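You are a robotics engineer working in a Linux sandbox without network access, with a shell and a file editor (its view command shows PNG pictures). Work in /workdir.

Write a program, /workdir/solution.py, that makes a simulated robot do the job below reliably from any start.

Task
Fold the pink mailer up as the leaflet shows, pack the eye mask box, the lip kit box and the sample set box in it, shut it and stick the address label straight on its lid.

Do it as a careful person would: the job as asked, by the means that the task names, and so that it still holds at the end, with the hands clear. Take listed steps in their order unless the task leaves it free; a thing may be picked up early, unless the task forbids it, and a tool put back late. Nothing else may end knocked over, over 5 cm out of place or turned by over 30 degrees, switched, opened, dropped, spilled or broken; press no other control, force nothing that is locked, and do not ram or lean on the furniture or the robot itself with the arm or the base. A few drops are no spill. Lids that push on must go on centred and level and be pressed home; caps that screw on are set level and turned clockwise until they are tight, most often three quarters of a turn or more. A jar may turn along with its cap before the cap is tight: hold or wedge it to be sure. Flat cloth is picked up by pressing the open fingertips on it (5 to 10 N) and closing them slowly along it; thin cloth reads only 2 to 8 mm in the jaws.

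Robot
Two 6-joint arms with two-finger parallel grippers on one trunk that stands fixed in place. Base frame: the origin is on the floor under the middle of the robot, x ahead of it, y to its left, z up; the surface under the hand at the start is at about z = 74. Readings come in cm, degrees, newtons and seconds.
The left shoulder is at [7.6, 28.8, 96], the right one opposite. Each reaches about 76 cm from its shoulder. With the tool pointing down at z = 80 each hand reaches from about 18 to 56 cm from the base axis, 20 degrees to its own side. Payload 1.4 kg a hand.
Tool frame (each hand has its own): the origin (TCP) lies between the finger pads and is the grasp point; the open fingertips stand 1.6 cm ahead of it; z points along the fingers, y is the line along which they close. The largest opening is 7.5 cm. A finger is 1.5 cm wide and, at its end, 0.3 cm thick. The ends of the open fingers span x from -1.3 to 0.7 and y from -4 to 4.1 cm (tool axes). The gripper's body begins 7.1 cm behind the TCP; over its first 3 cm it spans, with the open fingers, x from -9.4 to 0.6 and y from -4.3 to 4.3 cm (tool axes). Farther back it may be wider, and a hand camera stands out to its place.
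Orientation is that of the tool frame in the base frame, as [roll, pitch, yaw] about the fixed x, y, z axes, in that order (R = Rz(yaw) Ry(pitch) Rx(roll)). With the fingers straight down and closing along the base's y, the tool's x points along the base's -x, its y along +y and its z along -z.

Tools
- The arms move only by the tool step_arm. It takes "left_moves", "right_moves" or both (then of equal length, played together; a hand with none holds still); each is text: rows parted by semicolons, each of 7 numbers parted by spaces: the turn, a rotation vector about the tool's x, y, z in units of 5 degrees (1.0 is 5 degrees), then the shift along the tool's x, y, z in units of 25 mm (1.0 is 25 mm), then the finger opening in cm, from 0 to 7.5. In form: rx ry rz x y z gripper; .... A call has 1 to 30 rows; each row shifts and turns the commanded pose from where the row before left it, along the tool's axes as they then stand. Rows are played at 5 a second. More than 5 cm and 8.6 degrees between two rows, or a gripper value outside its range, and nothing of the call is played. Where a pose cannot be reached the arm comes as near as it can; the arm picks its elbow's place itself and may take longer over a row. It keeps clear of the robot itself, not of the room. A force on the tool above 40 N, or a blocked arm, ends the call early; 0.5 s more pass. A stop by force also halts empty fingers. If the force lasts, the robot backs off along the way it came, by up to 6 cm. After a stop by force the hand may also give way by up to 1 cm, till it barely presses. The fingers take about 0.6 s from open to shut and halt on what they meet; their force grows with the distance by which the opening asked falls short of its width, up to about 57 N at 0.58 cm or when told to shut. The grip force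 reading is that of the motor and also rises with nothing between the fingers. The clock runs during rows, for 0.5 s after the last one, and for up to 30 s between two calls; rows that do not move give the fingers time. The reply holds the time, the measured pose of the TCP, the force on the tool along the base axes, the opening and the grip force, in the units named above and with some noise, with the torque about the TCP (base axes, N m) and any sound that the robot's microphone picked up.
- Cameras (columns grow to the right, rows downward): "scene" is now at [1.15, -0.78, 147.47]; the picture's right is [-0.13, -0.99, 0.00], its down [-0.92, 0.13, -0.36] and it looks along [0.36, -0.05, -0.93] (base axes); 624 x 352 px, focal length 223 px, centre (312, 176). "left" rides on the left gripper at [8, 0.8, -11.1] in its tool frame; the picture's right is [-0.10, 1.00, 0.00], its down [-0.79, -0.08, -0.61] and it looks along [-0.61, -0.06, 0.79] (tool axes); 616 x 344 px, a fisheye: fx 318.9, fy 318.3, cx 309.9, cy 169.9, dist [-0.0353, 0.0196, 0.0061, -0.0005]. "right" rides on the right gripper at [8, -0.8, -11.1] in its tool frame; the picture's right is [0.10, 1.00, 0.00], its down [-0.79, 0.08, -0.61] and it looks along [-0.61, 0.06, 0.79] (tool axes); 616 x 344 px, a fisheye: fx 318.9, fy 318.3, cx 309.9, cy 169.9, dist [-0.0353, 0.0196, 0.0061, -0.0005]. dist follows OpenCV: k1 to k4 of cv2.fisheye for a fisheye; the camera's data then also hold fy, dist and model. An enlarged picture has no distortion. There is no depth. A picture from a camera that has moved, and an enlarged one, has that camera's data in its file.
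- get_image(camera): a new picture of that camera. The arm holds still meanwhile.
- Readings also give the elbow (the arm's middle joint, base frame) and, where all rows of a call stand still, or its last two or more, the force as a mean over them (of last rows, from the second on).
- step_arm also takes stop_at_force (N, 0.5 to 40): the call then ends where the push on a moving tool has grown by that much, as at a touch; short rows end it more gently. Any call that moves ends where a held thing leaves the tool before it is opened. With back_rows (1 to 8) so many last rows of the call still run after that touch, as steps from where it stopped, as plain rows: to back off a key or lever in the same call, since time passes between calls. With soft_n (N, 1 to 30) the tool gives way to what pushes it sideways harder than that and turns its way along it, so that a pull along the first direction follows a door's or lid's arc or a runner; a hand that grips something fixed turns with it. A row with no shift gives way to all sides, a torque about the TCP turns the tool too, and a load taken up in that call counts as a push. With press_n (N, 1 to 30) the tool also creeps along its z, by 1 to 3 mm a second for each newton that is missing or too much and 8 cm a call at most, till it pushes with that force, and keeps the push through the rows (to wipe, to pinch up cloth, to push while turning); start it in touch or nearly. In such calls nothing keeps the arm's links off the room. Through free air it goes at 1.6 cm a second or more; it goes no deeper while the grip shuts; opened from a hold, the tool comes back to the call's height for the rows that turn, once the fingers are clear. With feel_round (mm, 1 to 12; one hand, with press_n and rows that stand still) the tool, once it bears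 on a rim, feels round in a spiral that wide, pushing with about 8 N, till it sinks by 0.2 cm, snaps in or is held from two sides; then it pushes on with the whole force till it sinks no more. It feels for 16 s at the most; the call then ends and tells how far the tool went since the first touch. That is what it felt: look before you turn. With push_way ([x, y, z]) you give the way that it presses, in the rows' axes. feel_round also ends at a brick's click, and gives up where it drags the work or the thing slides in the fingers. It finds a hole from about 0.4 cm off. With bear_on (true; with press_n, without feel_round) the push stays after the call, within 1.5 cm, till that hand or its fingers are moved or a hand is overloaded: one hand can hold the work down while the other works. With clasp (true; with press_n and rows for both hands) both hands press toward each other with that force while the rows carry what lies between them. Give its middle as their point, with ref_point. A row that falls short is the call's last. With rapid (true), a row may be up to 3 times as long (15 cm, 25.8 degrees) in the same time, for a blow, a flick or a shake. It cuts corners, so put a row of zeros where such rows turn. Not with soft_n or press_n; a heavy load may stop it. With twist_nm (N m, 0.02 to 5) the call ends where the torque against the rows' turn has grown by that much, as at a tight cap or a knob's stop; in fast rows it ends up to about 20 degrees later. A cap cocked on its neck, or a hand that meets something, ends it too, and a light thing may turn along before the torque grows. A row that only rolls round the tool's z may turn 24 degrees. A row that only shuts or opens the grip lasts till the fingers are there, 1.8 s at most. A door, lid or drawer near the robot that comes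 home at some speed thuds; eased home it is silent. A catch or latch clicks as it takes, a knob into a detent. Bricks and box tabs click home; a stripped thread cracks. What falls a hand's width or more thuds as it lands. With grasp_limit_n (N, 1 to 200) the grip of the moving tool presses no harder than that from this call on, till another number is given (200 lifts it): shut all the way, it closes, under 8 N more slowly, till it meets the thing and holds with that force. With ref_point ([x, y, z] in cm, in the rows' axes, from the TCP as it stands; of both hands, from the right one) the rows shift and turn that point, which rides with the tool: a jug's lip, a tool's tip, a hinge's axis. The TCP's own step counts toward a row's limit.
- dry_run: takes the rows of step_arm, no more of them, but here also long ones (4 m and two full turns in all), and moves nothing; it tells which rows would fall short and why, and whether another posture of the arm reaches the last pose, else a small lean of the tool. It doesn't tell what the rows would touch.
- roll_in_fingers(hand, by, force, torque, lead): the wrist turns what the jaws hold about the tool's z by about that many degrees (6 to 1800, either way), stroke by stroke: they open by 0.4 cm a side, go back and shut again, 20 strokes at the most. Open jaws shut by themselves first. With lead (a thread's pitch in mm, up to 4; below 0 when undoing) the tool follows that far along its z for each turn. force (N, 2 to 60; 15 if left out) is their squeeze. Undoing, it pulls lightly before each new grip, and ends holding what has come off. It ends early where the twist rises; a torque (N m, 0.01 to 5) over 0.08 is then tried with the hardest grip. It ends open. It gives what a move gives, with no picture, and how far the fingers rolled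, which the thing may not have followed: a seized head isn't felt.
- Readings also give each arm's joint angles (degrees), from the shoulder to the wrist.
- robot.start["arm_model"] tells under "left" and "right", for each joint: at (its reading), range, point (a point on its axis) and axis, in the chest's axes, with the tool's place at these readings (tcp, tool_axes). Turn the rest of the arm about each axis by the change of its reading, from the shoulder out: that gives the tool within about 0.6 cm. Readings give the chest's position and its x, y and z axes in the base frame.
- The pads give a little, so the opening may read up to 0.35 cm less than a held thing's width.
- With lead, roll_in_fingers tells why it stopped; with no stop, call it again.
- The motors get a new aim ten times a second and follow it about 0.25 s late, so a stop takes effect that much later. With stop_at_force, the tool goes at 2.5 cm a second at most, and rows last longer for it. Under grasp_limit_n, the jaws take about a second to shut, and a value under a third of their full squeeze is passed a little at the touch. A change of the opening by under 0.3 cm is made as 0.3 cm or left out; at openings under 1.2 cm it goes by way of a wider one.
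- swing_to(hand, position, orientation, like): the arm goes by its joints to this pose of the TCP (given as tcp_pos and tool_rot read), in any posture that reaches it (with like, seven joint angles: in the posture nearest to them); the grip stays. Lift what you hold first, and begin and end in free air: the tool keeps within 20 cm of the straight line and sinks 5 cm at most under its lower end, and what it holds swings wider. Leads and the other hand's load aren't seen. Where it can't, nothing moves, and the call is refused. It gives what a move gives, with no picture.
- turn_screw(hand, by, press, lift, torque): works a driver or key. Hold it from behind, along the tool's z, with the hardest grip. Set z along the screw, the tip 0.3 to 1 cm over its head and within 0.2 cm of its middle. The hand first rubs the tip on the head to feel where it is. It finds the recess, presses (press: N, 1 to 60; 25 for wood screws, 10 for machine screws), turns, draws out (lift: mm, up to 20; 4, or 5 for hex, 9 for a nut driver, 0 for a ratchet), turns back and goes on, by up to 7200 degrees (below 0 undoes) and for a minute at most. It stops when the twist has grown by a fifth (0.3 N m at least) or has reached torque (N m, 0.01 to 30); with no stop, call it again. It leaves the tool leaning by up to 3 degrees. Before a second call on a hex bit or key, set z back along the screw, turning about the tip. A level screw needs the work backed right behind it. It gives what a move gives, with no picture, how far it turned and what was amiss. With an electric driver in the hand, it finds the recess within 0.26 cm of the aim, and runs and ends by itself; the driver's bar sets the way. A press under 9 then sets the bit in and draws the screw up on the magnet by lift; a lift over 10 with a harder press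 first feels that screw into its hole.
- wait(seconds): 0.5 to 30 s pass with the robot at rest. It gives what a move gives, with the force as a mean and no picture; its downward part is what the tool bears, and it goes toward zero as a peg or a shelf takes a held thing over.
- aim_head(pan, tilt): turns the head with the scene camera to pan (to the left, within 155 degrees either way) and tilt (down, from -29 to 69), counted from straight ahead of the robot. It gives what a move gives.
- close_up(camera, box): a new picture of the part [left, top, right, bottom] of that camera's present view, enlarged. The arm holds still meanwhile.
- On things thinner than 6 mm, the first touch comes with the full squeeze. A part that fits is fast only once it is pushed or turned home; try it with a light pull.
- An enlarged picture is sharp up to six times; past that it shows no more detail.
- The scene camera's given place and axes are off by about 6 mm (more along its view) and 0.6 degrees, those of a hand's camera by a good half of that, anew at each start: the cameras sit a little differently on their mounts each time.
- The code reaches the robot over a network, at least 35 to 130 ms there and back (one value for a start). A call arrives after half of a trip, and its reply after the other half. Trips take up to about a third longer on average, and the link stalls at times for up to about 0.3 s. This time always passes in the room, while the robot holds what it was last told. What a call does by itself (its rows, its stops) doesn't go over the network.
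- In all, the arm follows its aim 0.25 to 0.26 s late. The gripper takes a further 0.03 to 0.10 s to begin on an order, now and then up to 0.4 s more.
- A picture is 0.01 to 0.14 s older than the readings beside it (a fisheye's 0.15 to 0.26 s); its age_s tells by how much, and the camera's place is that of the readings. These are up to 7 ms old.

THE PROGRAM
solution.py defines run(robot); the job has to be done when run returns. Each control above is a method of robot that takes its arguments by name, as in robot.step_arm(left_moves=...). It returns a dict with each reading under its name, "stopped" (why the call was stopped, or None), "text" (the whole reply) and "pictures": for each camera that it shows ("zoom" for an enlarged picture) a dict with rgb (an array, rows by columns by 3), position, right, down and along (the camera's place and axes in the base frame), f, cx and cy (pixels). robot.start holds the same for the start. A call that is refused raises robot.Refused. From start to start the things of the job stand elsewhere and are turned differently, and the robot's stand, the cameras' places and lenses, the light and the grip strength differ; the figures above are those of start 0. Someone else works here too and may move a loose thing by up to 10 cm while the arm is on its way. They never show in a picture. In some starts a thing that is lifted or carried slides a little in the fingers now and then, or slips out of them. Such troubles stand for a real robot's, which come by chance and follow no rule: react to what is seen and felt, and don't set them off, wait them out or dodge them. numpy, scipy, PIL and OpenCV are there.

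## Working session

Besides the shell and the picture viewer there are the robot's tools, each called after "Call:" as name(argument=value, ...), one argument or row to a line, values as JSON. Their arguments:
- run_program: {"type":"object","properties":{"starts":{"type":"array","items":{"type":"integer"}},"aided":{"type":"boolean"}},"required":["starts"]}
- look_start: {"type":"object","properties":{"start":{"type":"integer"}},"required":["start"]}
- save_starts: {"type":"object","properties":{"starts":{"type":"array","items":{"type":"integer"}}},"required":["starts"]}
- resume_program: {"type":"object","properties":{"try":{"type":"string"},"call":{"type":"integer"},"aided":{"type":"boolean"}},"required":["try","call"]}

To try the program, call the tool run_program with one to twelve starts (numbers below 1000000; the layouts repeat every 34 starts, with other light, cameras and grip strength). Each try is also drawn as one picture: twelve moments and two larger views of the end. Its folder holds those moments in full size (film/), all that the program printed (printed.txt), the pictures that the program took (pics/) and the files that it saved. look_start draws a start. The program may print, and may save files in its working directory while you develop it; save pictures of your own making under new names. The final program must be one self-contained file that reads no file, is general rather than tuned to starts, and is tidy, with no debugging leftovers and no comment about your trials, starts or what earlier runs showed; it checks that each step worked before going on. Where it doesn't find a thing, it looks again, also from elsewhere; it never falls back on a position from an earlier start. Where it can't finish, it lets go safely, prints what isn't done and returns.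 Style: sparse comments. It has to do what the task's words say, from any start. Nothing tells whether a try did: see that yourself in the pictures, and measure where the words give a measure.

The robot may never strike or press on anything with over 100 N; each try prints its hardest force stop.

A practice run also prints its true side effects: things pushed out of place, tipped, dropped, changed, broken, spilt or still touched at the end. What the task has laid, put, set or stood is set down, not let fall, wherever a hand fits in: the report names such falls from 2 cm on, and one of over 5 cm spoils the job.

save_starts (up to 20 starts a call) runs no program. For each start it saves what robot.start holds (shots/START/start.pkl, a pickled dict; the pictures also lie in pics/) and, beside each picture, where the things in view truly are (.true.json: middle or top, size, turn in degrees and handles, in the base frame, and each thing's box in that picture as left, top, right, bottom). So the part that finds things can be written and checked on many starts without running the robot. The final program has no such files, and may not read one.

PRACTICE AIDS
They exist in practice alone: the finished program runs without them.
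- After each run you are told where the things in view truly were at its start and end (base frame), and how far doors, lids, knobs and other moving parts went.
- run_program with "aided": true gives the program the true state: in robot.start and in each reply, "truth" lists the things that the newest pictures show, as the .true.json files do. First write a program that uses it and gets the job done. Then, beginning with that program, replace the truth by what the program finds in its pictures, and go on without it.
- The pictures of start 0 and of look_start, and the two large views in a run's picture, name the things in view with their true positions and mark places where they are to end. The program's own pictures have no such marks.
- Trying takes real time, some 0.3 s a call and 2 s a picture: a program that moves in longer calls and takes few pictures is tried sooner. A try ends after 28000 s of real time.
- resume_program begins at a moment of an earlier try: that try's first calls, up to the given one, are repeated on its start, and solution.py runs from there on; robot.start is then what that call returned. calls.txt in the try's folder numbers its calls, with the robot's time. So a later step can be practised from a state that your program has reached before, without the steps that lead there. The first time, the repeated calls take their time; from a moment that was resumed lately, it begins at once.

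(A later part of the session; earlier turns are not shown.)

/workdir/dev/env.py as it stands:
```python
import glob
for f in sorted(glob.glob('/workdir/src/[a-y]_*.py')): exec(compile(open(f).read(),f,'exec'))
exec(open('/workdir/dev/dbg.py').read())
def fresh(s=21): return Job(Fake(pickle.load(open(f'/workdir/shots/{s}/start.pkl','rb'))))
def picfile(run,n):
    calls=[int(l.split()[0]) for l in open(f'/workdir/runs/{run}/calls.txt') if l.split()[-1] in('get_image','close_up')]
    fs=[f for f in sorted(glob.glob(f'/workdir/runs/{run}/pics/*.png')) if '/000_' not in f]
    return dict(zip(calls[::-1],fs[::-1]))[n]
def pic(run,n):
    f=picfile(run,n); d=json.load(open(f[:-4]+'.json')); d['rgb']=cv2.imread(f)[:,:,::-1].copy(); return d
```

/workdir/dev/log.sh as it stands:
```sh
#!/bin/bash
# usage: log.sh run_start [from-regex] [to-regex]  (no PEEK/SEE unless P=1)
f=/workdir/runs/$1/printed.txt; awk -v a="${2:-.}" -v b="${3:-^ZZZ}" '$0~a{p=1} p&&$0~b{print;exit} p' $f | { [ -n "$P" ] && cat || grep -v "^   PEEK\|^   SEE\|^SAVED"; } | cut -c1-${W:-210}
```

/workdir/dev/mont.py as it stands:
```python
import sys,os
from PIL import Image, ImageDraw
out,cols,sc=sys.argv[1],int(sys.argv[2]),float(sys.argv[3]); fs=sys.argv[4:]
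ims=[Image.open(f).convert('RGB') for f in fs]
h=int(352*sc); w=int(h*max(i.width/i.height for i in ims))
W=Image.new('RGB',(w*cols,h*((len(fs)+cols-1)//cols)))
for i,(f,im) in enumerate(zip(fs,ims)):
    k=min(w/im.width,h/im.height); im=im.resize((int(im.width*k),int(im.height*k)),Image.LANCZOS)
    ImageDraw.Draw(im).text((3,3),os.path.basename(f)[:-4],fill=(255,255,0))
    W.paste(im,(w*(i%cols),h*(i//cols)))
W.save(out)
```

```bash
cd /workdir && cat src/f_job.py src/h_walls.py
```

```text
class Job:
    """The robot and what it knows of the things on the table."""

    def __init__(self, robot):
        self.rig = Rig(robot)
        self.rig.obstacles = self.obstacles
        self.left, self.right = self.rig.left, self.rig.right
        self.m = self.table = self.label = None
        self.wall, self.leaflet, self.cartons = [], [], {}
        self.shift, self.left_y = np.zeros(2), 0.0

    def fixtures(self):
        return self.wall + self.leaflet + (self.label.blocks if self.label else [])

    def things(self):
        return self.fixtures() + [carton.block for carton in self.cartons.values()]

    def obstacles(self):
        return self.things() + (self.m.blocks() if self.m else [])

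    def arm(self, side):
        """The arm on that side of the mailer; +1 is its right."""
        return self.right if side > 0 else self.left

    def place(self, x, y, yaw):
        """The mailer at a working place, shifted clear of the things around."""
        return Mailer.lying(*(self.shift + (x, y)), yaw, self.m.angles)

    def park(self, *arms):
        self.rig.move({arm: [arm.rest] for arm in arms})

    def spread_arms(self):
        self.rig.move({arm: [at(V(4, 58 * arm.side, 98), ori(95 * arm.side), 7.5).freely()] for arm in (self.left, self.right)})

    def views(self, centre, half):
        """Ever new views of a place: enlarged, past the spread arms, with the head turned, and from the hands."""
        rig = self.rig
        yield rig.scene_view(centre, half)
        self.spread_arms()
        yield rig.scene_view(centre, half)
        for pan in (25, -25, 0):
            rig.call("aim_head", pan=pan, tilt=62)
            yield rig.scene_view()
        arm = self.left if centre[1] > 0 else self.right
        for offset in ((0, 0), (-8, 12), (-8, -12)):
            spot = V(min(centre[0], 42), centre[1], TABLE + 26) + (*offset, 0)
            pose = at(spot, ori(bearing(spot - arm.points[0]), 20), 7.5)
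            if arm.rate([pose], self.obstacles()) > 2:
                rig.go(arm, pose.freely(), pose)
                yield rig.hand_view(arm)

    def find(self, name, finder, centre, half, enough=0.6):
        for view in self.views(centre, half):
            thing, score = finder(view)
            print("   find", name, round(score, 2))  #D
            if score > enough:
                return thing
        raise Failed(f"the {name} was not found")

    def look(self, free=None, arm=None, shift=1.0, spin=3.0, lift=0.0, half=32):
        """Fit the mailer and its free creases {name: spread} to new pictures; returns how far it has strayed."""
        known, middle = self.m, self.m.rim().mean(0)
        views = [self.rig.scene_view(middle, half)] + ([self.rig.hand_view(arm)] if arm else [])
        fit = fit_creases(views, known, shift, spin, free or {}, lift)
        if fit.share < 0.45:
            views[0] = self.rig.scene_view(middle, 45)
            other = fit_creases(views, Silhouette(views[0], known).best_place(known), 1.5, 4.0, free or {}, lift)
            fit = other if other.count > 1.25 * fit.count else fit
        self.m = fit.mailer
        seen(self, views, fit, known, free)  #D
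        return np.linalg.norm(self.m.centre - known.centre) + abs(wrap(self.m.yaw - known.yaw)) / 6


def map_room(job, view):
    job.table = table = find_table(view)
    job.wall = [Block(table.centre + V(table.half[0] + 5, 0, 30), np.eye(3), V(5, 100, 40))]
    leaflet, share = find_leaflet(view, table)
    if share > 0.5:
        foot = Block(leaflet.centre - 13.3 * Z + 2 * unit(leaflet.R[:, 1] * (1, 1, 0)), rz(bearing(leaflet.R[:, 0])), V(21, 9.7, 0.5))
        job.leaflet = [leaflet, foot]


def calibration_views(job, arm):
    """Pictures of the flat blank from several postures of the arm."""
    m, views = job.m, []
    spots = sorted((m(u, v) for u, v in ((0, 0), (0, 6), (0, 12), (0, 18), (10, 0), (-10, 0))),
                   key=lambda p: np.linalg.norm(p[:2] - (45, 0)))
    for heading, tilt, roll, height in ((15, 10, 0, 15), (75, 12, 0, 10), (45, 30, 55, 9)):
        R = ori(-arm.side * heading, tilt, -arm.side * roll)
        sight = R @ unit(V(-7.4, 0, 12.7))
        poses = (at(p + sight * height / sight[2], R, 7.5) for p in spots)
        pose = next((pose for pose in poses if arm.rate([pose], job.things(), arm.other.aim) > 0.5), None)
        if pose:
            job.rig.go(arm, pose.freely(), pose)
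            views.append(job.rig.hand_view(arm))
    job.park(arm)
    return views


def survey(job):
    """Find everything on the table and calibrate the arms and the cameras against the flat blank."""
    rig = job.rig
    job.spread_arms()
    rig.call("aim_head", pan=0, tilt=62)
    whole = rig.scene_view()
    map_room(job, whole)
    job.label = job.find("address label", find_label, V(38, 42, TABLE + Label.HEIGHT), 34)
    for name in Carton.KINDS:
        locate_carton(job, name)
    job.m = job.find("mailer", find_blank, V(40, 5, TABLE), 60)
    for _ in range(3):
        job.look(shift=1.5, spin=4.0, half=42)
        views = [rig.scene_view(), rig.scene_view(job.m(0, 7), 42)]
        priors = {None: (np.zeros(6), np.diag(rig.HEAD_SPREAD ** -2.0))}
        for arm in (job.right, job.left):
            own = calibration_views(job, arm)
            priors[arm] = calibrate_camera(arm, own)
            views += own
        # All pictures must show the blank at one place.
        if job.look(half=42) < 0.6:
            fit = fit_mailer(views, job.m, priors=priors)
            print("   calibrated", round(fit.share, 2), len(views), job.left.error[:6], job.right.error[:6])  #D
            if fit.share > 0.4:
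                job.m = fit.mailer
                whole.place()
                map_room(job, whole)
                return
        rig.head_error, job.left.error, job.right.error = np.zeros(6), *np.zeros((2, len(Arm.SPREAD)))
        job.spread_arms()
    raise Failed("the cameras do not agree on the mailer's place")


def ear_pose(m, angle, lean, grip=0, radius=2.4, height=2.9, slope=None, finger=0):
    """Fingers pointing at the back right ear's crease along the slope, their tips where it would be at that angle."""
    R, (c, s) = m.bent(earBR=angle if slope is None else slope).frame("earBR"), cs(lean)
    point = m.bent(earBR=angle).on("earBR", 8.98 + radius, 5.9 + height)
    return at(point, tool(R @ V(-c, -s, 0), R[:, 2]), grip, finger)


def scoop_pose(m, lean, angle, radius, slope=82):
    return ear_pose(m, angle, lean, 4, radius, slope=slope, finger=-1)


def handle_pose(m, angle, wall, grip=0):
    return ear_pose(m.bent(back=wall), angle, 34, grip, height=3.6)


def side_tool(m, side, tilt, lean):
    """Fingers closing across a side wall, pointing inward by the tilt and towards the lid by the lean."""
    (c, s), (cl, sl) = cs(tilt), cs(lean)
    return tool(m.R @ V(-side * s * cl, sl, -c * cl), m.R @ V(-c, 0, side * s))


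def front_pose(m, angle, grip, off=0.0):
    """The left hand's pinch of the front wall from above."""
    m = m.bent(front=angle)
    R, (c, s) = m.frame("front"), cs(32)
    return at(m.on("front", -4.5, -9.7, CARD / 2 + off), tool(R @ V(s, c, 0), R[:, 2]), grip)


def choose_places(job):
    """Shift the working places so that the blank and the left hand stay clear of the feeder, leaflet and wall."""
    blocks, blank = job.fixtures(), job.m

    def blank_room(shift):
        job.shift = shift
        rims = np.vstack([job.place(36, 1, -113).rim(), job.place(39, 1, -96).bent(back=60).rim()])
        return min(distance(blocks, rims).min(), 2.5) + shift @ (0.5, 0.15)

    def hand_room(y):
        m = Mailer.lying(39, y, -88, blank.angles).bent(back=88)
        poses = flap_approach(m, -1) + back_ear_way(m, -1)[:6]
        return min(min(job.left.clearance(job.left.joints_for(pose)[0], blocks, 0) for pose in poses), 2.0) + 0.1 * min(y + 4, 0)

    job.shift = max((V(x, y) for x in (0, -1, -2) for y in range(0, -9, -1)), key=blank_room)
    job.left_y = max(range(-4, -17, -2), key=hand_room)
    print("   places", job.shift, job.left_y)  #D


def drag_places(m, goal):
    return [m.towards(goal, share) for share in np.linspace(0, 1, 2 + int(apart(m, goal) / 3))]


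def plan_scoop(job, goal):
    """The right hand's lean and the left hand's hold for taking the blank to the goal by its ear, or None."""
    m, things, arm = job.m, job.things(), job.right
    places = drag_places(m, goal)
    room = [distance(things, place.rim()).min() for place in places]
    if min(room) < min(1.0, room[0], room[-1]) - 0.3 or not on_table(job, m(16, 8.8), 1):
        return None
    for lean in (0, -8, 8, -15):
        poses = [scoop_pose(m, lean, *p) for p in ((0, 7), (56, 5.4), (3, 7, 48), (42, 2.4, 45))]
        way = [poses[0].moved(6 * Z), *poses, *[ear_pose(place, 45, lean) for place in places]]
        if arm.rate(way, things, floor=1.0) < 1.0:
            continue
        joints = [arm.joints_for(pose)[0] for pose in poses]
        for point in (m(u, v, CARD) for u, v in ((-4, 5), (-7, 5), (-4, 8.8), (-11, 3))):
            for tilt, swing in ((12, 8), (12, -30), (20, 0), (3, 0)):
                hold = at(point, ori(bearing(point - job.left.points[0]) + swing, tilt), 7)
                if all(job.left.rate([hold, hold.moved(8 * Z)], things, q, 1.5) > 1.5 for q in joints):
                    return lean, hold
    return None


def shove_blank(job):
    m, goal = job.m, job.place(36, -2, -100)
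    edges = ((19, 5.5, Y), (19, -5.5, -Y), (22.4, 3, X), (22.4, -3, X), (7.7, 26, X), (13.5, 19.3, X), (3.5, 29.3, Y),
             (4, -12.1, -Y), (10, -11.9, -Y), (14.4, -8.5, X), (14.4, 8.5, X))
    contacts = [(m(k * u, v), m.R @ (normal * (k, 1, 1))) for u, v, normal in edges for k in (-1, 1)]
    place = shove(job, m, goal, contacts, m.rim(), 14.5, job.things())
    if not place:
        raise Failed("the blank cannot be brought within reach")
    job.m = m.placed(place.centre, place.R)
    job.look(shift=2, spin=8, half=42)


def scoop(job, lean, hold):
    """Lift the back right ear off the table and pinch it, while the left hand holds the blank; False if that missed."""
    rig, arm, left, planned = job.rig, job.right, job.left, job.m
    over = scoop_pose(planned, lean, 0, 7)
    rig.go(left, hold.moved(8 * Z).freely(), hold.moved(3 * Z))
    rig.go(arm, over.moved(6 * Z).freely(), over.moved(3 * Z), over.moved(3 * Z))
    if job.look(dict(earBR=2 + planned["earBR"] / 2), arm) > 2.5:
        return False
    m, hold = job.m, hold.carried(planned, job.m)
    inward = -m.R[:, 0]

    def tip(*place):
        return scoop_pose(m, lean, *place)

    rig.move({left: [hold.moved(Z), hold, hold.pushing(-16 * Z)], arm: [tip(0, 7).moved(1.3 * Z)]}, speed=0.7)
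    if m["earBR"] < 14:
        down, edge = tip(-0.5, 6.44), tip(-0.5, 5.44)
        rig.go(arm, down, down.pushing(-1.5 * Z), edge.pushing(-Z), edge.pushing(6 * inward - Z), speed=0.7)
        rig.go(arm, *[tip(a, 5.44).pushing(6 * (cs(a / 2)[0] * inward - cs(a / 2)[1] * Z)) for a in range(4, 57, 4)])
        peek(job, arm, "lifted")  #D
        rig.go(arm, tip(45, 6.2), tip(25, 8, 65), speed=2)
    rig.go(arm, tip(3, 7, 48), speed=2)
    rig.go(arm, tip(4, 4.5, 48), tip(15, 3.2, 48), tip(42, 2.4, 45), speed=1)
    rig.go(arm, *[ear_pose(m, 45, lean, grip, finger=-1) for grip in (3, 2, 1)], *[ear_pose(m, 45, lean)] * 3)
    rig.go(left, hold.moved(Z), hold.moved(8 * Z), left.rest)
    job.m = m.bent(earBR=42)
    print("   scooped", lean, arm.opening)  #D
    return arm.opening > PINCHED


def release(job, *arms, opening=3.0, back=8.0):
    """Open the fingers where they are and draw them back."""
    poses = {arm: arm.pose.opened(max(opening, arm.opening)) for arm in arms}
    job.rig.move({arm: [pose] * 3 + [pose.back(back)] for arm, pose in poses.items()}, grasp_limit_n=200)


def fetch_blank(job):
    """Bring the flat blank to the working place; ends with its back right ear in the right hand."""
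    rig, arm, goal = job.rig, job.right, job.place(36, 1, -113).bent(earBR=42)
    job.park(job.left, arm)
    job.look(half=42)
    for _ in range(5):
        for _ in range(12):
            plan = plan_scoop(job, goal)
            if plan:
                break
            shove_blank(job)
        if plan and scoop(job, *plan):
            lean = plan[0]
            rig.go(arm, *[ear_pose(m.bent(back=6), 45, lean) for m in drag_places(job.m, goal)], ear_pose(goal, 42, lean), speed=2)
            job.m = goal
            if arm.opening > PINCHED and job.look() < 3:
                m = job.m
                rig.go(arm, *[ear_pose(m, 42, lean, 1.5)] * 2, handle_pose(m, 42, 0, 1.5), *[handle_pose(m, 42, 0)] * 4)
                if arm.opening > PINCHED:
                    return
        release(job, arm, back=4)
        job.park(job.left, arm)
        job.m = job.m.bent(earBR=min(job.m["earBR"], 12))
        job.look(dict(earBR=8), half=42)
    raise Failed("the blank could not be picked up")


def crease_back_wall(job):
    """Fold the back wall well over by its ear and keep it there, so that it will stand by itself."""
    rig, arm = job.rig, job.right
    first, last = job.m, job.place(38, 0, -80)

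    def sweep(wall):
        m = first.towards(last, np.clip((wall - 20) / 70, 0, 1))
        return handle_pose(m, np.interp(wall, (0, 60, 90, 115), (42, 22, 10, 0)), wall)

    rig.go(arm, *map(sweep, range(10, 141, 10)), sweep(145))
    see(job, "over")  #D
    rig.call("wait", seconds=25)
    rig.go(arm, *map(sweep, range(140, 79, -10)))
    job.m = last.bent(back=80, earBR=14)
    print("   creased", arm.opening)  #D
    if arm.opening < PINCHED:
        raise Failed("the ear slipped from the fingers")


def raise_front_wall(job):
    """Lean the back wall back till the floor tips up, take the front wall and set the floor down again."""
    rig, left, right = job.rig, job.left, job.right
    first, last = job.m, job.place(39, 1, -102)
    rig.go(right, *[handle_pose(first.towards(last, t), 14 + 10 * t, 80 - 40 * t) for t in np.linspace(0, 1, 6)], speed=2, spin=4)
    job.m = last.placed(last.centre, turn(-26 * last.R[:, 0]) @ last.R).bent(back=66, earBR=24)
    job.look(dict(back=6, lid=3, front=2, wingR=8), lift=1.2)
    tipped = job.m
    wide = front_pose(tipped, 30, 7, -1.5)
    rig.go(left, wide.back(6).moved(6 * Z).freely(), wide.back(6), wide, speed=2)
    rig.go(left, *[front_pose(tipped, 30, *p) for p in ((5, -1), (3, -0.5), (1, 0), (0, 0), (0, 0), (0, 0))])
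    print("   front", left.opening)  #D
    if left.opening < PINCHED:
        raise Failed("the front wall was missed")
    flat, shares = job.place(39, 1, -96), np.linspace(0, 1, 8)
    rig.move({left: [front_pose(tipped.towards(flat, t), 30 + 62 * t, 0) for t in shares],
              right: [handle_pose(last.towards(flat, t), 24, 40 + 50 * t, 1.5) for t in shares]}, together=True)
    job.m = flat.bent(front=88, back=75, earBR=15)
    release(job, right, back=6)
    job.park(right)
    see(job, "lowered")  #D
    rig.go(left, left.goal.pushing(-6 * Z), speed=1)
    rig.go(left, left.pose.opened(0), *[left.pose.opened(1.5)] * 3)
    job.m = job.m.bent(front=68)
    job.look(dict(front=8, back=8, lid=1, earBR=10, wingR=8))
    m = job.m = job.m.bent(front=90)
    rig.go(left, front_pose(m, 85, 1.5), *[front_pose(m, 91, 0)] * 4, front_pose(m, 91, 0).pushing(-3 * Z))
    print("   front again", left.opening)  #D
    if left.opening < PINCHED:
        raise Failed("the front wall slipped from the fingers")


def back_ear_way(m, side):
    """Poses in which a fingertip pushes a back ear right round; low down where the wall is loose, or it would open."""
    name, loose, outward = "earB" + "LR"[side > 0], m["back"] < 82, side * m.R[:, 0]
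    m = m.bent(back=min(m["back"], 72)) if loose else m
    way = [at(m.bent(**{name: a}).on(name, side * 12.4, 7.3 if loose else 8.3, -0.35),
              side_tool(m, side, 45, np.interp(a, (0, 130), (0, 42))), 0) for a in (-20, *range(0, 166 if loose else 196, 15))]
    return [way[0].moved(5 * outward + 5 * Z).freely(), way[0].moved(3 * outward), *way]


def front_ear_way(m, side):
    def tip(angle):
        c, s = cs(angle)
        height, tilt, lean = (3.8, 20, np.interp(angle, (0, 120), (10, 0))) if side > 0 else (4.6, 35, 16)
        return at(m(side * (9 + 3.6 * c + 0.4 * s), -5.9 + 3.6 * s - 0.6 * c, height), side_tool(m, side, tilt, lean), 0)

    return [tip(-30).moved(8 * Z).freely(), tip(-30).moved(3 * Z), *map(tip, range(-30, 181, 15))]


def push_ear(job, side, way, seconds):
    rig, arm = job.rig, job.arm(side)
    rig.go(arm, *way[:3])
    rig.go(arm, *way[3:], speed=2)
    see(job, "ear", (4 * side, 0, 3), 20)  #D
    rig.call("wait", seconds=seconds)
    rig.go(arm, *way[:6:-1], way[7].moved(5 * side * job.m.R[:, 0] + 7 * Z))


def fold_ears(job, side, enough=80):
    back, front = "earB" + "LR"[side > 0], "earF" + "LR"[side > 0]
    for seconds in (1, 12, 20):
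        if min(job.m[back], job.m[front]) >= enough:
            return
        if job.m[back] < enough:
            loose = job.m["back"] < 82
            push_ear(job, side, back_ear_way(job.m, side), seconds + 9 * loose)
            job.m = job.m.bent(back=64 if loose else job.m["back"], **{back: 84})
        if job.m[front] < enough:
            push_ear(job, side, front_ear_way(job.m, side), seconds)
            job.m = job.m.bent(**{front: 88})
        job.park(job.arm(side))
        job.look({"front": 2, "back": 5, "lid": 1, "wingR": 5, back: 12, front: 12}, half=28)
    if min(job.m[back], job.m[front]) < enough - 8:
        raise Failed("an ear does not stay folded")


def clamp_walls(job):
    """With the left hand on the front wall, pinch both right ears together and work the back wall upright."""
    rig, arm, m = job.rig, job.right, job.m

    def ear(wall, grip):
        return at(m.bent(back=wall, earBR=90).on("earBR", 12.18, 9.1), side_tool(m, 1, 0, 35 + 0.4 * (wall - 90)), grip)

    if m["back"] < 73:
        rig.go(arm, ear(m["back"], 4).back(7).freely(), ear(m["back"], 4))
        rig.go(arm, *[ear(m["back"], 0)] * 4, *[ear(wall, 0) for wall in (*np.linspace(m["back"], 94, 5), 94)])
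        see(job, "pulled", (4, 0, 3), 20)  #D
        rig.go(arm, ear(84, 0), ear(84, 3), ear(84, 3), ear(84, 3).back(7))
        job.m = m.bent(back=77)
        job.look(dict(front=2, back=5, earBR=6, earFR=6))
        m = job.m

    def both(drag, grip):
        return at(m(8.9, 1.2 - 0.3 * drag, 2.5 - drag), side_tool(m, 1, 0, 36), grip)

    rig.go(arm, both(0, 4.5).back(9).freely(), both(0, 4.5))
    rig.go(arm, both(0, 1.5), *[both(0, 0)] * 5, grasp_limit_n=4)
    print("   both ears", arm.opening)  #D
    drag = 0.5
    while job.m["back"] < 85.5 and drag < 2.6:
        drag += np.clip((88 - job.m["back"]) / 16, 0.25, 0.6)
        rig.go(arm, *[both(drag, 0)] * 2, speed=0.5)
        job.look(dict(back=5, lid=0.5), shift=0.3, spin=1)
    rig.go(arm, *[arm.goal] * 5, grasp_limit_n=200)
    print("   clamped", arm.opening, drag)  #D
    if arm.opening < PINCHED or job.m["back"] < 81:
        raise Failed("the back wall could not be set upright")
    release(job, job.left, opening=2)
    job.park(job.left)
    job.m = job.m.bent(front=89, earBR=88, earFR=88)
    job.look(dict(front=2, back=4, lid=1))
```

```bash
cd /workdir && cat src/i_sides.py src/j_lid.py src/k_label.py src/y_run.py
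```

```text
def carry_box(job, arm, x, y, yaw, free=None, press=5):
    """Carry the mailer by the pinch that the arm has on it, and press it on the table."""
    m, pose = job.m, arm.pose.opened(0)
    goal = Mailer.lying(x, y, yaw, m.angles)
    there = pose.carried(m, goal)
    job.rig.go(arm, pose.moved(1.5 * Z), there.moved(1.5 * Z), there.pushing(-press * Z), speed=1.5)
    job.m = goal
    job.look(free or dict(front=2, back=4, lid=1))


def flap_pose(m, side, u, z, grip, tilt, lean):
    """The inner fingertip at that place in the middle of a side flap."""
    return at(m(side * u, -0.3, z), side_tool(m, side, tilt, lean), grip, side)


def flap_approach(m, side):
    under = flap_pose(m, side, 19.5, 1.8, 0, 52, 10)
    return [under.moved(4.3 * side * m.R[:, 0] + height * Z) for height in (8, 1.5)] + [under]


def side_pose(m, side, grip, tilt=0, height=1.5):
    """A pinch of the folded side wall from above."""
    return at(m(side * 8.95, -0.3, height), side_tool(m, side, tilt, 25), grip)


def roll_side(job, side):
    """Roll a side flap over the ears and squeeze it till its tabs click into the floor."""
    rig, m, arm, end = job.rig, job.m, job.arm(side), "LR"[side > 0]
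    holder, hold = arm.other, arm.other.goal
    above, *under = flap_approach(m, side)

    def poses(*places):
        return [flap_pose(m, side, *place) for place in places]

    rig.move({holder: [hold.moved(4 * Z)], arm: [above.freely()]}, speed=1.5)
    rig.go(arm, *under)
    rig.move({holder: [hold], arm: poses((18.5, 4.5, 0, 52, 12))}, speed=1.0, together=True)
    see(job, "under")  #D
    over = poses((16.5, 8, 0, 52, 14), (13.5, 10.2, 1, 52, 16), (10.2, 11, 4, 52, 18), (7.8, 10.4, 6.5, 54, 20),
                 (6.5, 8.8, 7, 56, 20), (6.5, 7.2, 6.6, 58, 20), (6.9, 6, 6, 60, 20))
    rig.go(arm, *over[:-1], over[-1].pushing(-5 * Z), speed=1.5)
    peek(job, arm, "pressed")  #D
    clicks = rig.clicks
    for pose in poses((5.6, 5.2, 6, 40, 22), (5, 3.8, 5.6, 20, 24), (5.6, 2.4, 4.4, 5, 25), (6.6, 1.7, 3.2, 0, 25), (7.9, 1.6, 1.6, 0, 25)):
        rig.go(arm, pose, speed=1.0, spin=5)
    peek(job, arm, "low")  #D
    job.m = m.bent(**{"outer" + end: 90, "top" + end: 85, "inner" + end: 95})
    aside = at(hold.p + hold.R @ TIP, turn(-5 * side * m.R[:, 1]) @ hold.R, 0, push=hold.push)
    for _ in range(4):
        rig.go(arm, *[side_pose(m, side, 0)] * 3, grasp_limit_n=200)
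        rig.move({arm: [side_pose(m, side, 0, -11).pushing(-9 * Z)], holder: [aside]}, spin=3, together=True)
        peek(job, arm, "tilt")  #D
        rig.go(arm, side_pose(m, side, 1.5, -11), side_pose(m, side, 2.2, -11))
        rig.move({arm: [side_pose(m, side, 2.2)], holder: [hold]}, together=True)
        peek(job, arm, "open")  #D
        if rig.clicks > clicks:
            return
    raise Failed("a side wall did not click home")


def left_side(job):
    carry_box(job, job.right, 39, job.left_y, -88)
    fold_ears(job, -1)
    roll_side(job, -1)


def right_side(job):
    rig, m = job.rig, job.m
    rig.go(job.left, side_pose(m, -1, 3, height=2.5), *[side_pose(m, -1, 0, height=2.5)] * 3, speed=2)
    print("   left wall", job.left.opening)  #D
    if not DOUBLE < job.left.opening < 1.4:
        raise Failed("the left wall was missed")
    release(job, job.right, back=9)
    job.park(job.right)
    job.look(dict(front=2, back=4, lid=1))
    carry_box(job, job.left, 39, 3, -92, dict(front=2, back=4, lid=1, earBR=8, earFR=8))
    fold_ears(job, 1)
    roll_side(job, 1)
    release(job, job.left, job.right, back=9)
    job.park(job.left, job.right)
    job.look(dict(front=1, back=4, lid=2, wingL=4, wingR=6, tuck=2))


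WING_PINCH = {1: (5.0, 2.6, 12), -1: (6.8, 3.6, 30)}


def lid_pose(m, side, height, depth, lean, grip, off=0.0):
    """Fingers in the lid's plane, coming from that side and leaning towards its crease."""
    R, (c, s) = m.frame("lid"), cs(lean)
    point = m.on("lid", side * (8.18 - depth), 12.19 + height, CARD / 2 + off)
    return at(point, tool(R @ V(-side * c, -s, 0), side * R[:, 2]), grip)


def wing_pinch(m, side, grip=0):
    return lid_pose(m, side, *WING_PINCH[side], grip, 0.35)


def wing_way(m, side):
    """Poses in which one finger pushes a wing right round, while the other passes behind the lid."""
    pinch, name = wing_pinch(m, side, 1.8), "wing" + "LR"[side > 0]

    def tip(angle, grip=7.5, radius=3.6):
        point = m.bent(**{name: angle}).on(name, side * (8.18 + radius), 12.69 + WING_PINCH[side][0], -0.3)
        return at(point, pinch.R, grip, side)

    return [tip(-40).back(5).freely(), *map(tip, range(-40, 141, 20)), tip(155, 7.5, 4.0), tip(160, 2.4, 3.8), pinch]


def tuck_pose(m, lid, tuck, grip=None):
    """The left hand astride the tuck flap's crease, one fingertip on the lid and one on the flap."""
    m, (c, s) = m.bent(lid=lid, tuck=tuck), cs(20)
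    a, b = m.on("lid", -3, 19.64, 0), m.on("tuck", -3, 27.64, 0)
    R = tool(c * np.cross(m.R[:, 0], unit(b - a)) + s * m.R[:, 0], a - b)
    return at(a, R, grip or np.linalg.norm(b - a), 1)


def hold_lid(job):
    rig, arm = job.rig, job.right
    for _ in range(3):
        wide = lid_pose(job.m, 1, 7, 2.6, 30, 5, -0.3)
        rig.go(arm, wide.back(11).freely(), wide.back(7))
        if job.look(dict(back=1, lid=3, wingL=4, wingR=6, tuck=2)) > 2.5:
            continue
        rig.go(arm, lid_pose(job.m, 1, 7, 2.6, 30, 5, -0.3), lid_pose(job.m, 1, 7, 2.6, 30, 2.5))
        if rig.grip(arm, 0) > PINCHED:
            return
        release(job, arm, opening=5, back=11)
    raise Failed("the lid was missed")


def fold_wing(job, side):
    """Fold a wing of the lid and pinch it flat, while the other hand holds the lid."""
    rig, arm, name = job.rig, job.arm(side), "wing" + "LR"[side > 0]
    for _ in range(3):
        way = wing_way(job.m, side)
        rig.go(arm, *way[:2])
        rig.go(arm, *way[2:], speed=1.5)
        rig.grip(arm, 0, 30)
        print("   wing", side, arm.opening)  #D
        peek(job, arm, "pinched")  #D
        if arm.opening > DOUBLE:
            job.m = job.m.bent(**{name: 170})
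            return
        release(job, arm, opening=4, back=8)
        job.m = job.m.bent(**{name: 50})
        job.look({"lid": 3, name: 30})
    raise Failed("a wing of the lid could not be folded")


def fold_wings(job):
    """Crease both wings; ends with the right one pinched against the lid."""
    def room(m):
        least = min(job.arm(side).rate(wing_way(m, side)[:3], job.fixtures()) for side in (-1, 1))
        return min(least, 2.5) - apart(m, job.m) / 10

    job.park(job.right)
    hold_lid(job)
    places = [Mailer.lying(x, y, yaw, job.m.angles) for x in (36, 37.5, 39) for y in (0, 2, 4) for yaw in (-91, -87, -83)]
    place = max([job.m, *places], key=room)
    print("   plan wings", place.t[:2], round(place.yaw), round(room(place), 1))  #D
    if place is not job.m:
        carry_box(job, job.right, *place.t[:2], place.yaw, dict(lid=3), 0)
    fold_wing(job, -1)
    release(job, job.right, opening=4, back=10)
    fold_wing(job, 1)
    job.rig.call("wait", seconds=2)
    release(job, job.left, opening=4, back=9)
    job.m = job.m.bent(wingL=103)


def tuck_in(job):
    """Lower the lid by its wing while the left hand keeps the tuck flap folded, and press it shut."""
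    rig, left, right, first = job.rig, job.left, job.right, job.m
    m = Mailer.lying(42, 5, -78, first.angles)
    rig.go(right, *[wing_pinch(first.towards(m, t), 1).moved(0.8 * Z) for t in (0, 0.5, 1)],
           *[wing_pinch(m.bent(lid=a), 1) for a in (0, 10, 20, 30, 40, 52)], speed=1.5, spin=5)
    job.m = m.bent(lid=48)
    job.look(dict(lid=5, tuck=2, wingL=8), half=24)
    lid = job.m["lid"] + 2
    m, (along, behind, _) = job.m.bent(lid=lid), job.m.R.T
    astride, hold = tuck_pose(m, lid, 118), right.goal.pushing(-behind - 2 * Z)

    def tip(angle, force=2.4, grip=7.5):
        bent = m.bent(tuck=angle)
        return at(bent.on("tuck", -3, 23.64 + np.interp(angle, (50, 114), (4.8, 4.0)), -0.1),
                  turn(along * np.interp(angle, (0, 90), (-25, 0))) @ astride.R, grip, -1, force * bent.frame("tuck")[:, 2])

    rig.go(left, tip(-30, 0).back(5).freely(), tip(-30, 0))
    rig.go(left, tip(-10, 0), *map(tip, range(0, 46, 15)), speed=1)
    rig.move({left: [*map(tip, range(60, 106, 15)), tip(114, 2.4, astride.grip + 0.6)], right: [hold]}, speed=1)
    rig.go(left, astride.pushing(1.5 * behind), speed=1)
    job.m = m.bent(tuck=112)
    peek(job, left, "astride")  #D
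    job.look(dict(lid=5, tuck=6), half=24)  #D
    hinge = m.on("lid", 0, 12.19)
    for angle in (56, 61, 66):
        lowered = hold.carried(Block(hinge, np.eye(3), None), Block(hinge, turn(along * (angle - lid)), None))
        rig.move({left: [tuck_pose(m, angle, 118).pushing(1.5 * behind)], right: [lowered]}, speed=0.7, together=True)
        peek(job, left, angle)  #D
    job.m = m.bent(lid=66, tuck=112, wingR=110)
    rig.grip(right, 1.8)
    rig.go(right, right.goal.back(4.5), right.rest)
    rig.go(left, *[tuck_pose(m, 68, 114, 7.5)] * 2, speed=0.7)
    peek(job, left, "open")  #D
    top = [at(m.bent(lid=angle).on("lid", -3, 19.64, 0), astride.R, 7.5, 1) for angle in (76, 82, 88)]
    rig.go(left, *top, top[-1].pushing(-8 * Z), speed=0.7)
    see(job, "pressed", (0, 0, 6), 22)  #D
    rig.go(left, top[-1].moved(7 * Z))
    job.m = m.bent(lid=90, tuck=92, wingL=95, wingR=95)
    job.park(left)
    job.look(dict(lid=8), shift=2, spin=6, half=24)
    if job.m["lid"] < 84:
        raise Failed("the lid did not stay shut")


def label_pose(label, lean, sense):
    """A pinch of the label's near end; the sense tells which finger is uppermost."""
    c, s = cs(lean)
    return at(label(0, -3.55), tool(label.R @ V(s, c, 0), sense * label.R[:, 2]), 0)


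def peel_way(label, slope, lean, sense):
    """Poses that bring one finger under the label's end, turn that up to the slope, pinch it and peel it off."""
    held = label.raised(slope, -2.2)
    pinch, wide = label_pose(held, lean, sense), np.interp(slope, (40, 70), (4, 6.5))

    def under(share, grip, gap=0.0):
        edge = label.raised(share * slope, -2.2)(0, -4.75)
        return at(edge + held.R @ V(0, 1.25, -gap), pinch.R, grip, -sense)

    near = under(0, wide, 0.9)
    return [near.back(5).moved(3 * Z), near.back(2.5), near, under(0, wide), under(0.5, wide), under(0.9, 2), pinch,
            *[pinch.moved(label.R @ V(0, 0.15 * up, up)) for up in (2, 5, 9)]]


def label_place(m):
    return Label(m(2.0, 0.1, 6.55), m.R)


def lay_way(goal, pinch, held):
    """Poses that lay the held label on its place, far end first."""
    def hand(chord, slope):
        R = goal.R @ rx(-slope)
        return pinch.carried(held, Label(goal.raised(chord, 4.75)(0, 0.004 * abs(slope - chord) - 3.55) + R @ V(0, 3.55, 0), R))

    hover = hand(38, 38).moved(2 * Z)
    return [hover.moved(4 * Z), hover, hand(42, 38), hand(32, 38), hand(22, 38), hand(13, 36), hand(7, 35)]


def clasp_pose(m, side, off=0.0):
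    return at(m(side * (9.5 + off), 0, 3.2), side_tool(m, side, 28, 28), 0, push=-3 * side * (off == 0) * m.R[:, 0])


def plan_label(job):
    """The pinch (slope, lean, sense) and the place of the mailer that leave the left hand most room."""
    arm, label, fixtures = job.left, job.label, job.fixtures()
    places = [Mailer.lying(x, y, yaw, job.m.angles) for yaw in (-70, -85, -100, -115, -130) for x, y in ((42, -2), (47, 0))]
    places = [job.m] + [m for m in places if arm.rate([clasp_pose(m, -1, 3).moved(7 * Z), clasp_pose(m, -1)], fixtures) > 2]

    def room(way, blocks):
        least = arm.rate(way, blocks, floor=0.2)
        return min(least, 2.0) if least > 0.2 else -np.inf

    def peeling(slope, lean, sense):
        return room(peel_way(label, slope, lean, sense), job.obstacles()) - abs(slope - 40) / 25

    def laying(m, lean, sense):
        way = lay_way(label_place(m), label_pose(label, lean, sense), label)
        way = [way[0], way[-1], way[-1].moved(-2.5 * m.R[:, 1])]
        return room(way, fixtures + m.blocks("lid")) - (m is not job.m) * (0.4 + apart(m, job.m) / 30)

    best = (-np.inf,)
    for lean, sense in [(sense * lean, sense) for lean in (0, 12, -12, 24, -24, 36, 48, 60, 70) for sense in (1, -1)]:
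        score, slope = max((peeling(slope, lean, sense), slope) for slope in (15, 28, 40, 50, 60, 68))
        score -= (lean / 60) ** 2
        if score + 2 > best[0]:
            more, k = max((laying(m, lean, sense), k) for k, m in enumerate(places))
            best = max(best, (score + more, (slope, lean, sense), k))
    if best[0] == -np.inf:
        raise Failed("the label is out of reach")
    print("   plan", round(best[0], 1), best[1], places[best[2]].t[:2], round(places[best[2]].yaw))  #D
    return best[1], places[best[2]]


def shift_box(job, goal):
    """Slide the shut mailer to the goal between the fingertips of both hands."""
    def both(way, **options):
        job.rig.move({job.arm(side): way(side) for side in (-1, 1)}, **options)

    m = job.m
    both(lambda k: [clasp_pose(m, k, 3).moved(7 * Z).freely(), clasp_pose(m, k, 2), clasp_pose(m, k)], speed=2)
    both(lambda k: [clasp_pose(place, k) for place in drag_places(m, goal)], speed=1.5, together=True)
    job.m = goal
    both(lambda k: [clasp_pose(goal, k, 2), clasp_pose(goal, k, 3).moved(7 * Z), job.arm(k).rest])
    job.look(shift=2, spin=6, half=24)


def take_label(job):
    """Peel the label off its feeder: the left hand's pinch and where the label lies in it."""
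    rig, arm = job.rig, job.left
    for _ in range(4):
        job.label = job.find("address label", find_label, job.label.centre, 30)
        grasp, place = plan_label(job)
        if place is not job.m:
            shift_box(job, place)
        planned = label = job.label
        for k in range(2):
            pose = peel_way(label, *grasp)[k]
            rig.go(arm, *[pose.freely()][k:], pose, pose)
            view = rig.hand_view(arm)
            label, share = fit_label(view, label, 0.5)
            lseen(job, view, label, share)  #D
            if share < 0.4:
                break
        if share >= 0.4 and apart(label, planned, 8) < 3:
            way = peel_way(label, *grasp)
            rig.go(arm, *way[1:6], speed=0.8)
            peek(job, arm, "under")  #D
            rig.go(arm, *[way[6]] * 5, grasp_limit_n=20)
            pinch, held = arm.pose.opened(0), label.raised(grasp[0], -2.2)
            rig.go(arm, *way[7:], speed=1)
            carried = label_in_hand(job, pinch, held)
            if carried:
                return carried
            rig.grip(arm, 4)
        rig.go(arm, arm.goal.back(3).moved(4 * Z), arm.rest)
    raise Failed("the label could not be taken")


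def label_in_hand(job, pinch, held):
    """The left hand's pose and the label as the scene camera shows it there, or None. Its free end droops a little."""
    now = job.left.pose.opened(0)
    Q = now.R @ pinch.R.T
    expected = Label(now.p + Q @ (held.centre - pinch.p), Q @ held.R).raised(4, -3.5)
    view = job.rig.scene_view(expected.centre, 16)
    label, share = fit_label(view, expected)
    lseen(job, view, label, share, expected)  #D
    return (now, label.raised(-4, -3.5)) if share > 0.25 else None


def stick_label(job):
    rig, left, right = job.rig, job.left, job.right
    carried = take_label(job)
    job.look(half=24)
    goal = label_place(job.m)
    above, hover = lay_way(goal, *carried)[:2]
    rig.go(left, above.freely(), above, speed=2)
    for _ in range(2):
        rig.go(left, *[lay_way(goal, *carried)[1]] * 2, speed=1)
        carried = label_in_hand(job, *carried)
        if not carried:
            raise Failed("the label has left the fingers")
    rig.go(left, *lay_way(goal, *carried)[1:], speed=0.7)

    def dab(y):
        pose = at(goal(0.8, y), ori(job.m.yaw + 178, 32), 0)
        return [pose.moved(1.2 * Z), *[pose.pushing(-7 * Z)] * 2, pose.moved(1.2 * Z)]

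    over, press = dab(1)[:2]
    rig.go(right, over.moved(5 * Z + 3 * goal.R[:, 0]).freely(), over, press, speed=1.5)
    see(job, "laid", (0, 0, 7), 16)  #D
    rig.grip(left, 1.2)
    rig.go(left, left.goal.moved(-2.5 * goal.R[:, 1]), speed=0.6)
    rig.go(left, left.goal.moved(goal.R @ V(-1, -1.5, 1.5)), left.goal.moved(goal.R @ V(-8, -3, 6)), left.rest)
    rig.go(right, over, *[pose for y in (2.1, 3.2, 4.2, 0, -1.1, -2.2, -3.2, -4.2) for pose in dab(y)], over.moved(6 * Z), right.rest)
    job.look(dict(lid=4), half=24)
    goal = label_place(job.m)
    view = rig.scene_view(goal.centre, 16)
    label, share = fit_label(view, goal)
    lseen(job, view, label, share, goal)  #D
    if share < 0.5 or abs(wrap(bearing(label.R[:, 0]) - job.m.yaw)) > 8:
        raise Failed("the label does not lie straight on the lid")


def right_ears(job):
    fold_ears(job, 1, 70)


STEPS = [survey, choose_places, clear_cartons, fetch_blank, crease_back_wall, raise_front_wall, right_ears, clamp_walls, left_side, right_side, pack, fold_wings, tuck_in, stick_label]
```

```bash
cd /workdir && dev/log.sh 086_start7 | cut -c1-260 | sed -n '/STEP fetch_blank/,/STEP stick_label/p'
```

```text
STEP fetch_blank
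   LOOK 56 (30.6,10.7,-86) moved [-0. -0.] 0 share 0.78/213 err [-0.66 -0.16] -0 z0.0 tilt0  | 
   LOOK 60 (30.7,10.7,-86) moved [ 0. -0.] 0 share 0.72/231 err [-0.63 -0.17] -0 z0.0 tilt0 earBR=0/0 | 
   scooped 0 0.2
   LOOK 71 (35.9,1.2,-113) moved [-0.1  0.2] 0 share 0.73/169 err [-0.65  0.02] 0 z0.2 tilt0  | 
STEP crease_back_wall
   creased 0.2
STEP raise_front_wall
   LOOK 79 (40.5,0.9,-99) moved [0.9 0. ] 3 share 0.59/139 err [-0.62 -0.01] 0 z3.4 tilt29 back=67/67 lid=1/-1 front=-1/1 wingR=14/-13 | 
   front 0.3
   LOOK 88 (42.0,-0.2,-99) moved [ 3.  -1.2] -3 share 0.60/68 err [-0.45 -0.18] -0 z0.3 tilt3 front=68/60 back=71/75 lid=1/-1 earBR=22 wingR=3 | 
   front again 0.26
STEP right_ears
   LOOK 101 (42.7,-0.4,-99) moved [ 0.8 -0.2] -0 share 0.70/123 err [-0.59 -0.08] -0 z0.0 tilt0 front=90/89 back=57/59 lid=1 wingR=3 earBR=81/79 earFR=97/96 | 
STEP clamp_walls
   LOOK 106 (42.7,-0.4,-99) moved [ 0. -0.] -0 share 0.70/93 err [-0.59 -0.1 ] -0 z0.0 tilt0 front=90/89 back=74 earBR=84/79 earFR=97/96 | wingR=-12.4
   both ears 0.26
   LOOK 110 (42.7,-0.3,-99) moved [0.  0.1] 0 share 0.78/110 err [-0.68 -0.03] -0 z0.0 tilt0 back=78/79 lid=1 | earBR=91.9 earFR=91.9 wingR=-12.4
   LOOK 112 (42.7,-0.4,-99) moved [-0. -0.] -0 share 0.83/123 err [-0.69 -0.06] -0 z0.0 tilt0 back=87/88 lid=1 | earBR=90.7 earFR=90.8 wingR=-12.4
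   clamped 0.23 1.7000000000000002
   LOOK 116 (42.7,-0.3,-99) moved [0. 0.] 0 share 0.77/159 err [-0.66 -0.01] 0 z0.1 tilt0 front=89/89 back=88/88 lid=0/-0 | wingR=-12.4
STEP left_side
   LOOK 118 (38.4,-4.1,-88) moved [-0.6 -0.1] -0 share 0.80/162 err [-0.6   0.02] -0 z0.1 tilt1 front=89/89 back=87/88 lid=-0/-0 | wingR=-12.4
   LOOK 130 (38.2,-4.3,-86) moved [-0.2 -0.2] 2 share 0.74/139 err [-0.57 -0.02] -1 z0.0 tilt0 front=89/88 back=88/88 lid=-0/-1 wingR=-11/-12 earBL=93/90 earFL=82 | earBR=92.2 earFR=92.8
   NOTE 147 stopped in row 2 (left hand): the held thing left the tool; the commanded pose is now the measured one
   NOTE 156 heard: click, click
STEP right_side
   left wall 0.86
   LOOK 166 (39.2,-4.2,-87) moved [0.9 0.1] -1 share 0.78/137 err [-0.52 -0.12] -0 z0.1 tilt0 front=89/88 back=87/87 lid=-0/-1 | earFL=89.5
   LOOK 168 (38.5,3.5,-92) moved [-0.5  0.5] 0 share 0.78/150 err [-0.45 -0.1 ] -1 z0.2 tilt1 front=88/88 back=87/87 lid=-0/-1 earBR=80 earFR=92/91 | earFL=89.7
   NOTE 184 heard: click, click
   LOOK 190 (38.9,3.8,-91) moved [0.4 0.3] 1 share 0.81/175 err [-0.5  -0.02] 0 z0.0 tilt0 front=88 back=89 lid=-0 wingL=1/-1 wingR=-10/-12 tuck=1 | back~=89 earFL=89.5 front~=89 topR=80.2
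STEP pack
   LOOK 192 (38.9,3.8,-91) moved [-0. -0.] 0 share 0.81/176 err [-0.51 -0.03] 0 z0.0 tilt0 lid=-0 wingL=1/-1 wingR=-10/-12 tuck=1 | back~=89 earFL=89.5 front~=89 topR=80.2
   find eye mask box 1.0
   carton [ 51.88 -32.43  74.8 ] 0 [ 52.34 -32.62  74.8 ] 0 0.7
   held 5.12 5.2 11.6
   held 5.12 5.2 11.6
   set down [-0.01 -0.41  0.  ] 1 0.83
   LOOK 205 (38.9,3.7,-91) moved [-0.  -0.1] 0 share 0.80/175 err [-0.53 -0.1 ] 0 z0.0 tilt0 lid=-0 wingL=1/-1 wingR=-10/-12 tuck=1 | back~=90 earFL=89.5 front~=89 topR=80.2
   find lip kit box 0.95
   carton [ 29.46 -31.71  74.85] 0 [ 29.72 -32.13  74.85] 0 0.97
   held 4.12 4.2 11.6
   held 4.12 4.2 11.3
   set down [-0.03  0.02  0.  ] 0 0.96
   LOOK 218 (39.3,3.9,-93) moved [0.4 0.2] -2 share 0.79/173 err [-0.54 -0.04] -1 z0.0 tilt0 lid=1 wingL=3/-1 wingR=-9/-12 tuck=2/-0 | back~=88 earFL=89.5 front~=89
   find sample set box 1.0
   carton [ 40.39 -32.14  74.85] -1 [ 40.48 -32.25  74.85] 1 1.0
   held 4.52 4.6 9.9
   held 4.52 4.6 10.5
   set down [-0.28 -0.1   0.  ] 4 0.94
STEP fold_wings
   LOOK 232 (40.1,4.1,-96) moved [0.9 0.3] -4 share 0.77/160 err [-0.58 -0.09] -0 z0.0 tilt0 back=89/89 lid=1/1 wingL=3 wingR=-8/-12 tuck=2/-1 | earBR=89.5 innerR=99.1 topR=80.2
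   plan wings [39.  4.] -91 2.3
   LOOK 236 (39.7,3.9,-91) moved [ 0.7 -0.1] -0 share 0.72/144 err [-0.53  0.02] -0 z0.1 tilt0 lid=2/1 | earBR=89.5 innerR=99.1 topR=80.2
   wing -1 0.0
   LOOK 242 (38.6,4.0,-89) moved [-1.1  0.1] 2 share 0.74/151 err [-0.49 -0.06] -0 z0.1 tilt0 lid=2/-1 wingL=18/15 | earBR=89.5 front~=91 topR=80.2
   wing -1 0.63
   wing 1 0.73
STEP tuck_in
   LOOK 255 (42.9,4.0,-81) moved [ 0.9 -1. ] -3 share 0.53/77 err [-0.48 -0.08] -1 z0.3 tilt1 lid=52/50 tuck=2/1 wingL=105/103 | earBR=89.5 front~=92 topR=80.3
   LOOK 261 (43.2,4.0,-82) moved [0.3 0. ] -1 share 0.62/67 err [-0.51 -0.06] 0 z0.0 tilt0 lid=58/52 tuck=112/115 | back~=91 earBR=89.5 front~=91 topR=80.3
   NOTE 269 stopped in row 4 (left hand): the held thing left the tool; the commanded pose is now the measured one
   LOOK 279 (43.0,3.8,-81) moved [ 0.1 -0.2] -0 share 0.77/139 err [-0.5  -0.07] -1 z0.0 tilt0 lid=97 | back~=90 earFL=89.5 front~=91 tuck=63.4 wingL=102.8
STEP stick_label
```

```bash
cd /workdir && cat dev/p.py; ls runs/086_start7/pics | tail -30 | tr '\n' ' '; ls runs/086_start7 | tr '\n' ' ' | cut -c1-900; python dev/p.py 086_start7 2 1 255 261 275 279
```

```text
# python dev/p.py run cols scale call... -> m1.png
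import sys,os
exec(open('/workdir/dev/env.py').read())
run=sys.argv[1]; os.system(f"cd /workdir; python dev/mont.py m1.png {sys.argv[2]} {sys.argv[3]} "+" ".join(f"runs/{run}/fit{int(n[1:]):03d}.jpg" if n[0]=='f' else picfile(run,int(n)) for n in sys.argv[4:]))
313_left.json 313_left.png 315_zoom.json 315_zoom.png 319_zoom.json 319_zoom.png 320_zoom.json 320_zoom.png 322_left.json 322_left.png 324_left.json 324_left.png 326_left.json 326_left.png 329_zoom.json 329_zoom.png 333_zoom.json 333_zoom.png 335_left.json 335_left.png 337_zoom.json 337_zoom.png 339_left.json 339_left.png 341_zoom.json 341_zoom.png 343_left.json 343_left.png 345_zoom.json 345_zoom.png calls.txt choose_places.pkl clamp_walls.pkl clear_cartons.pkl crease_back_wall.pkl failed.pkl fetch_blank.pkl film film.png fit009.jpg fit027.jpg fit056.jpg fit060.jpg fit071.jpg fit079.jpg fit088.jpg fit101.jpg fit106.jpg fit110.jpg fit112.jpg fit116.jpg fit118.jpg fit130.jpg fit166.jpg fit168.jpg fit190.jpg fit192.jpg fit205.jpg fit218.jpg fit232.jpg fit236.jpg fit242.jpg fit255.jpg fit261.jpg fit279.jpg fit282.jpg fit284.jpg fit289.jpg fit294.jpg fit298.jpg fit302.jpg fold_wings.pkl left_side.pkl pack.pkl pics printed.txt raise_front_wall.pkl right_ears.pkl right_side.pkl solution.py survey.pkl tuck_in.pkl 
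```

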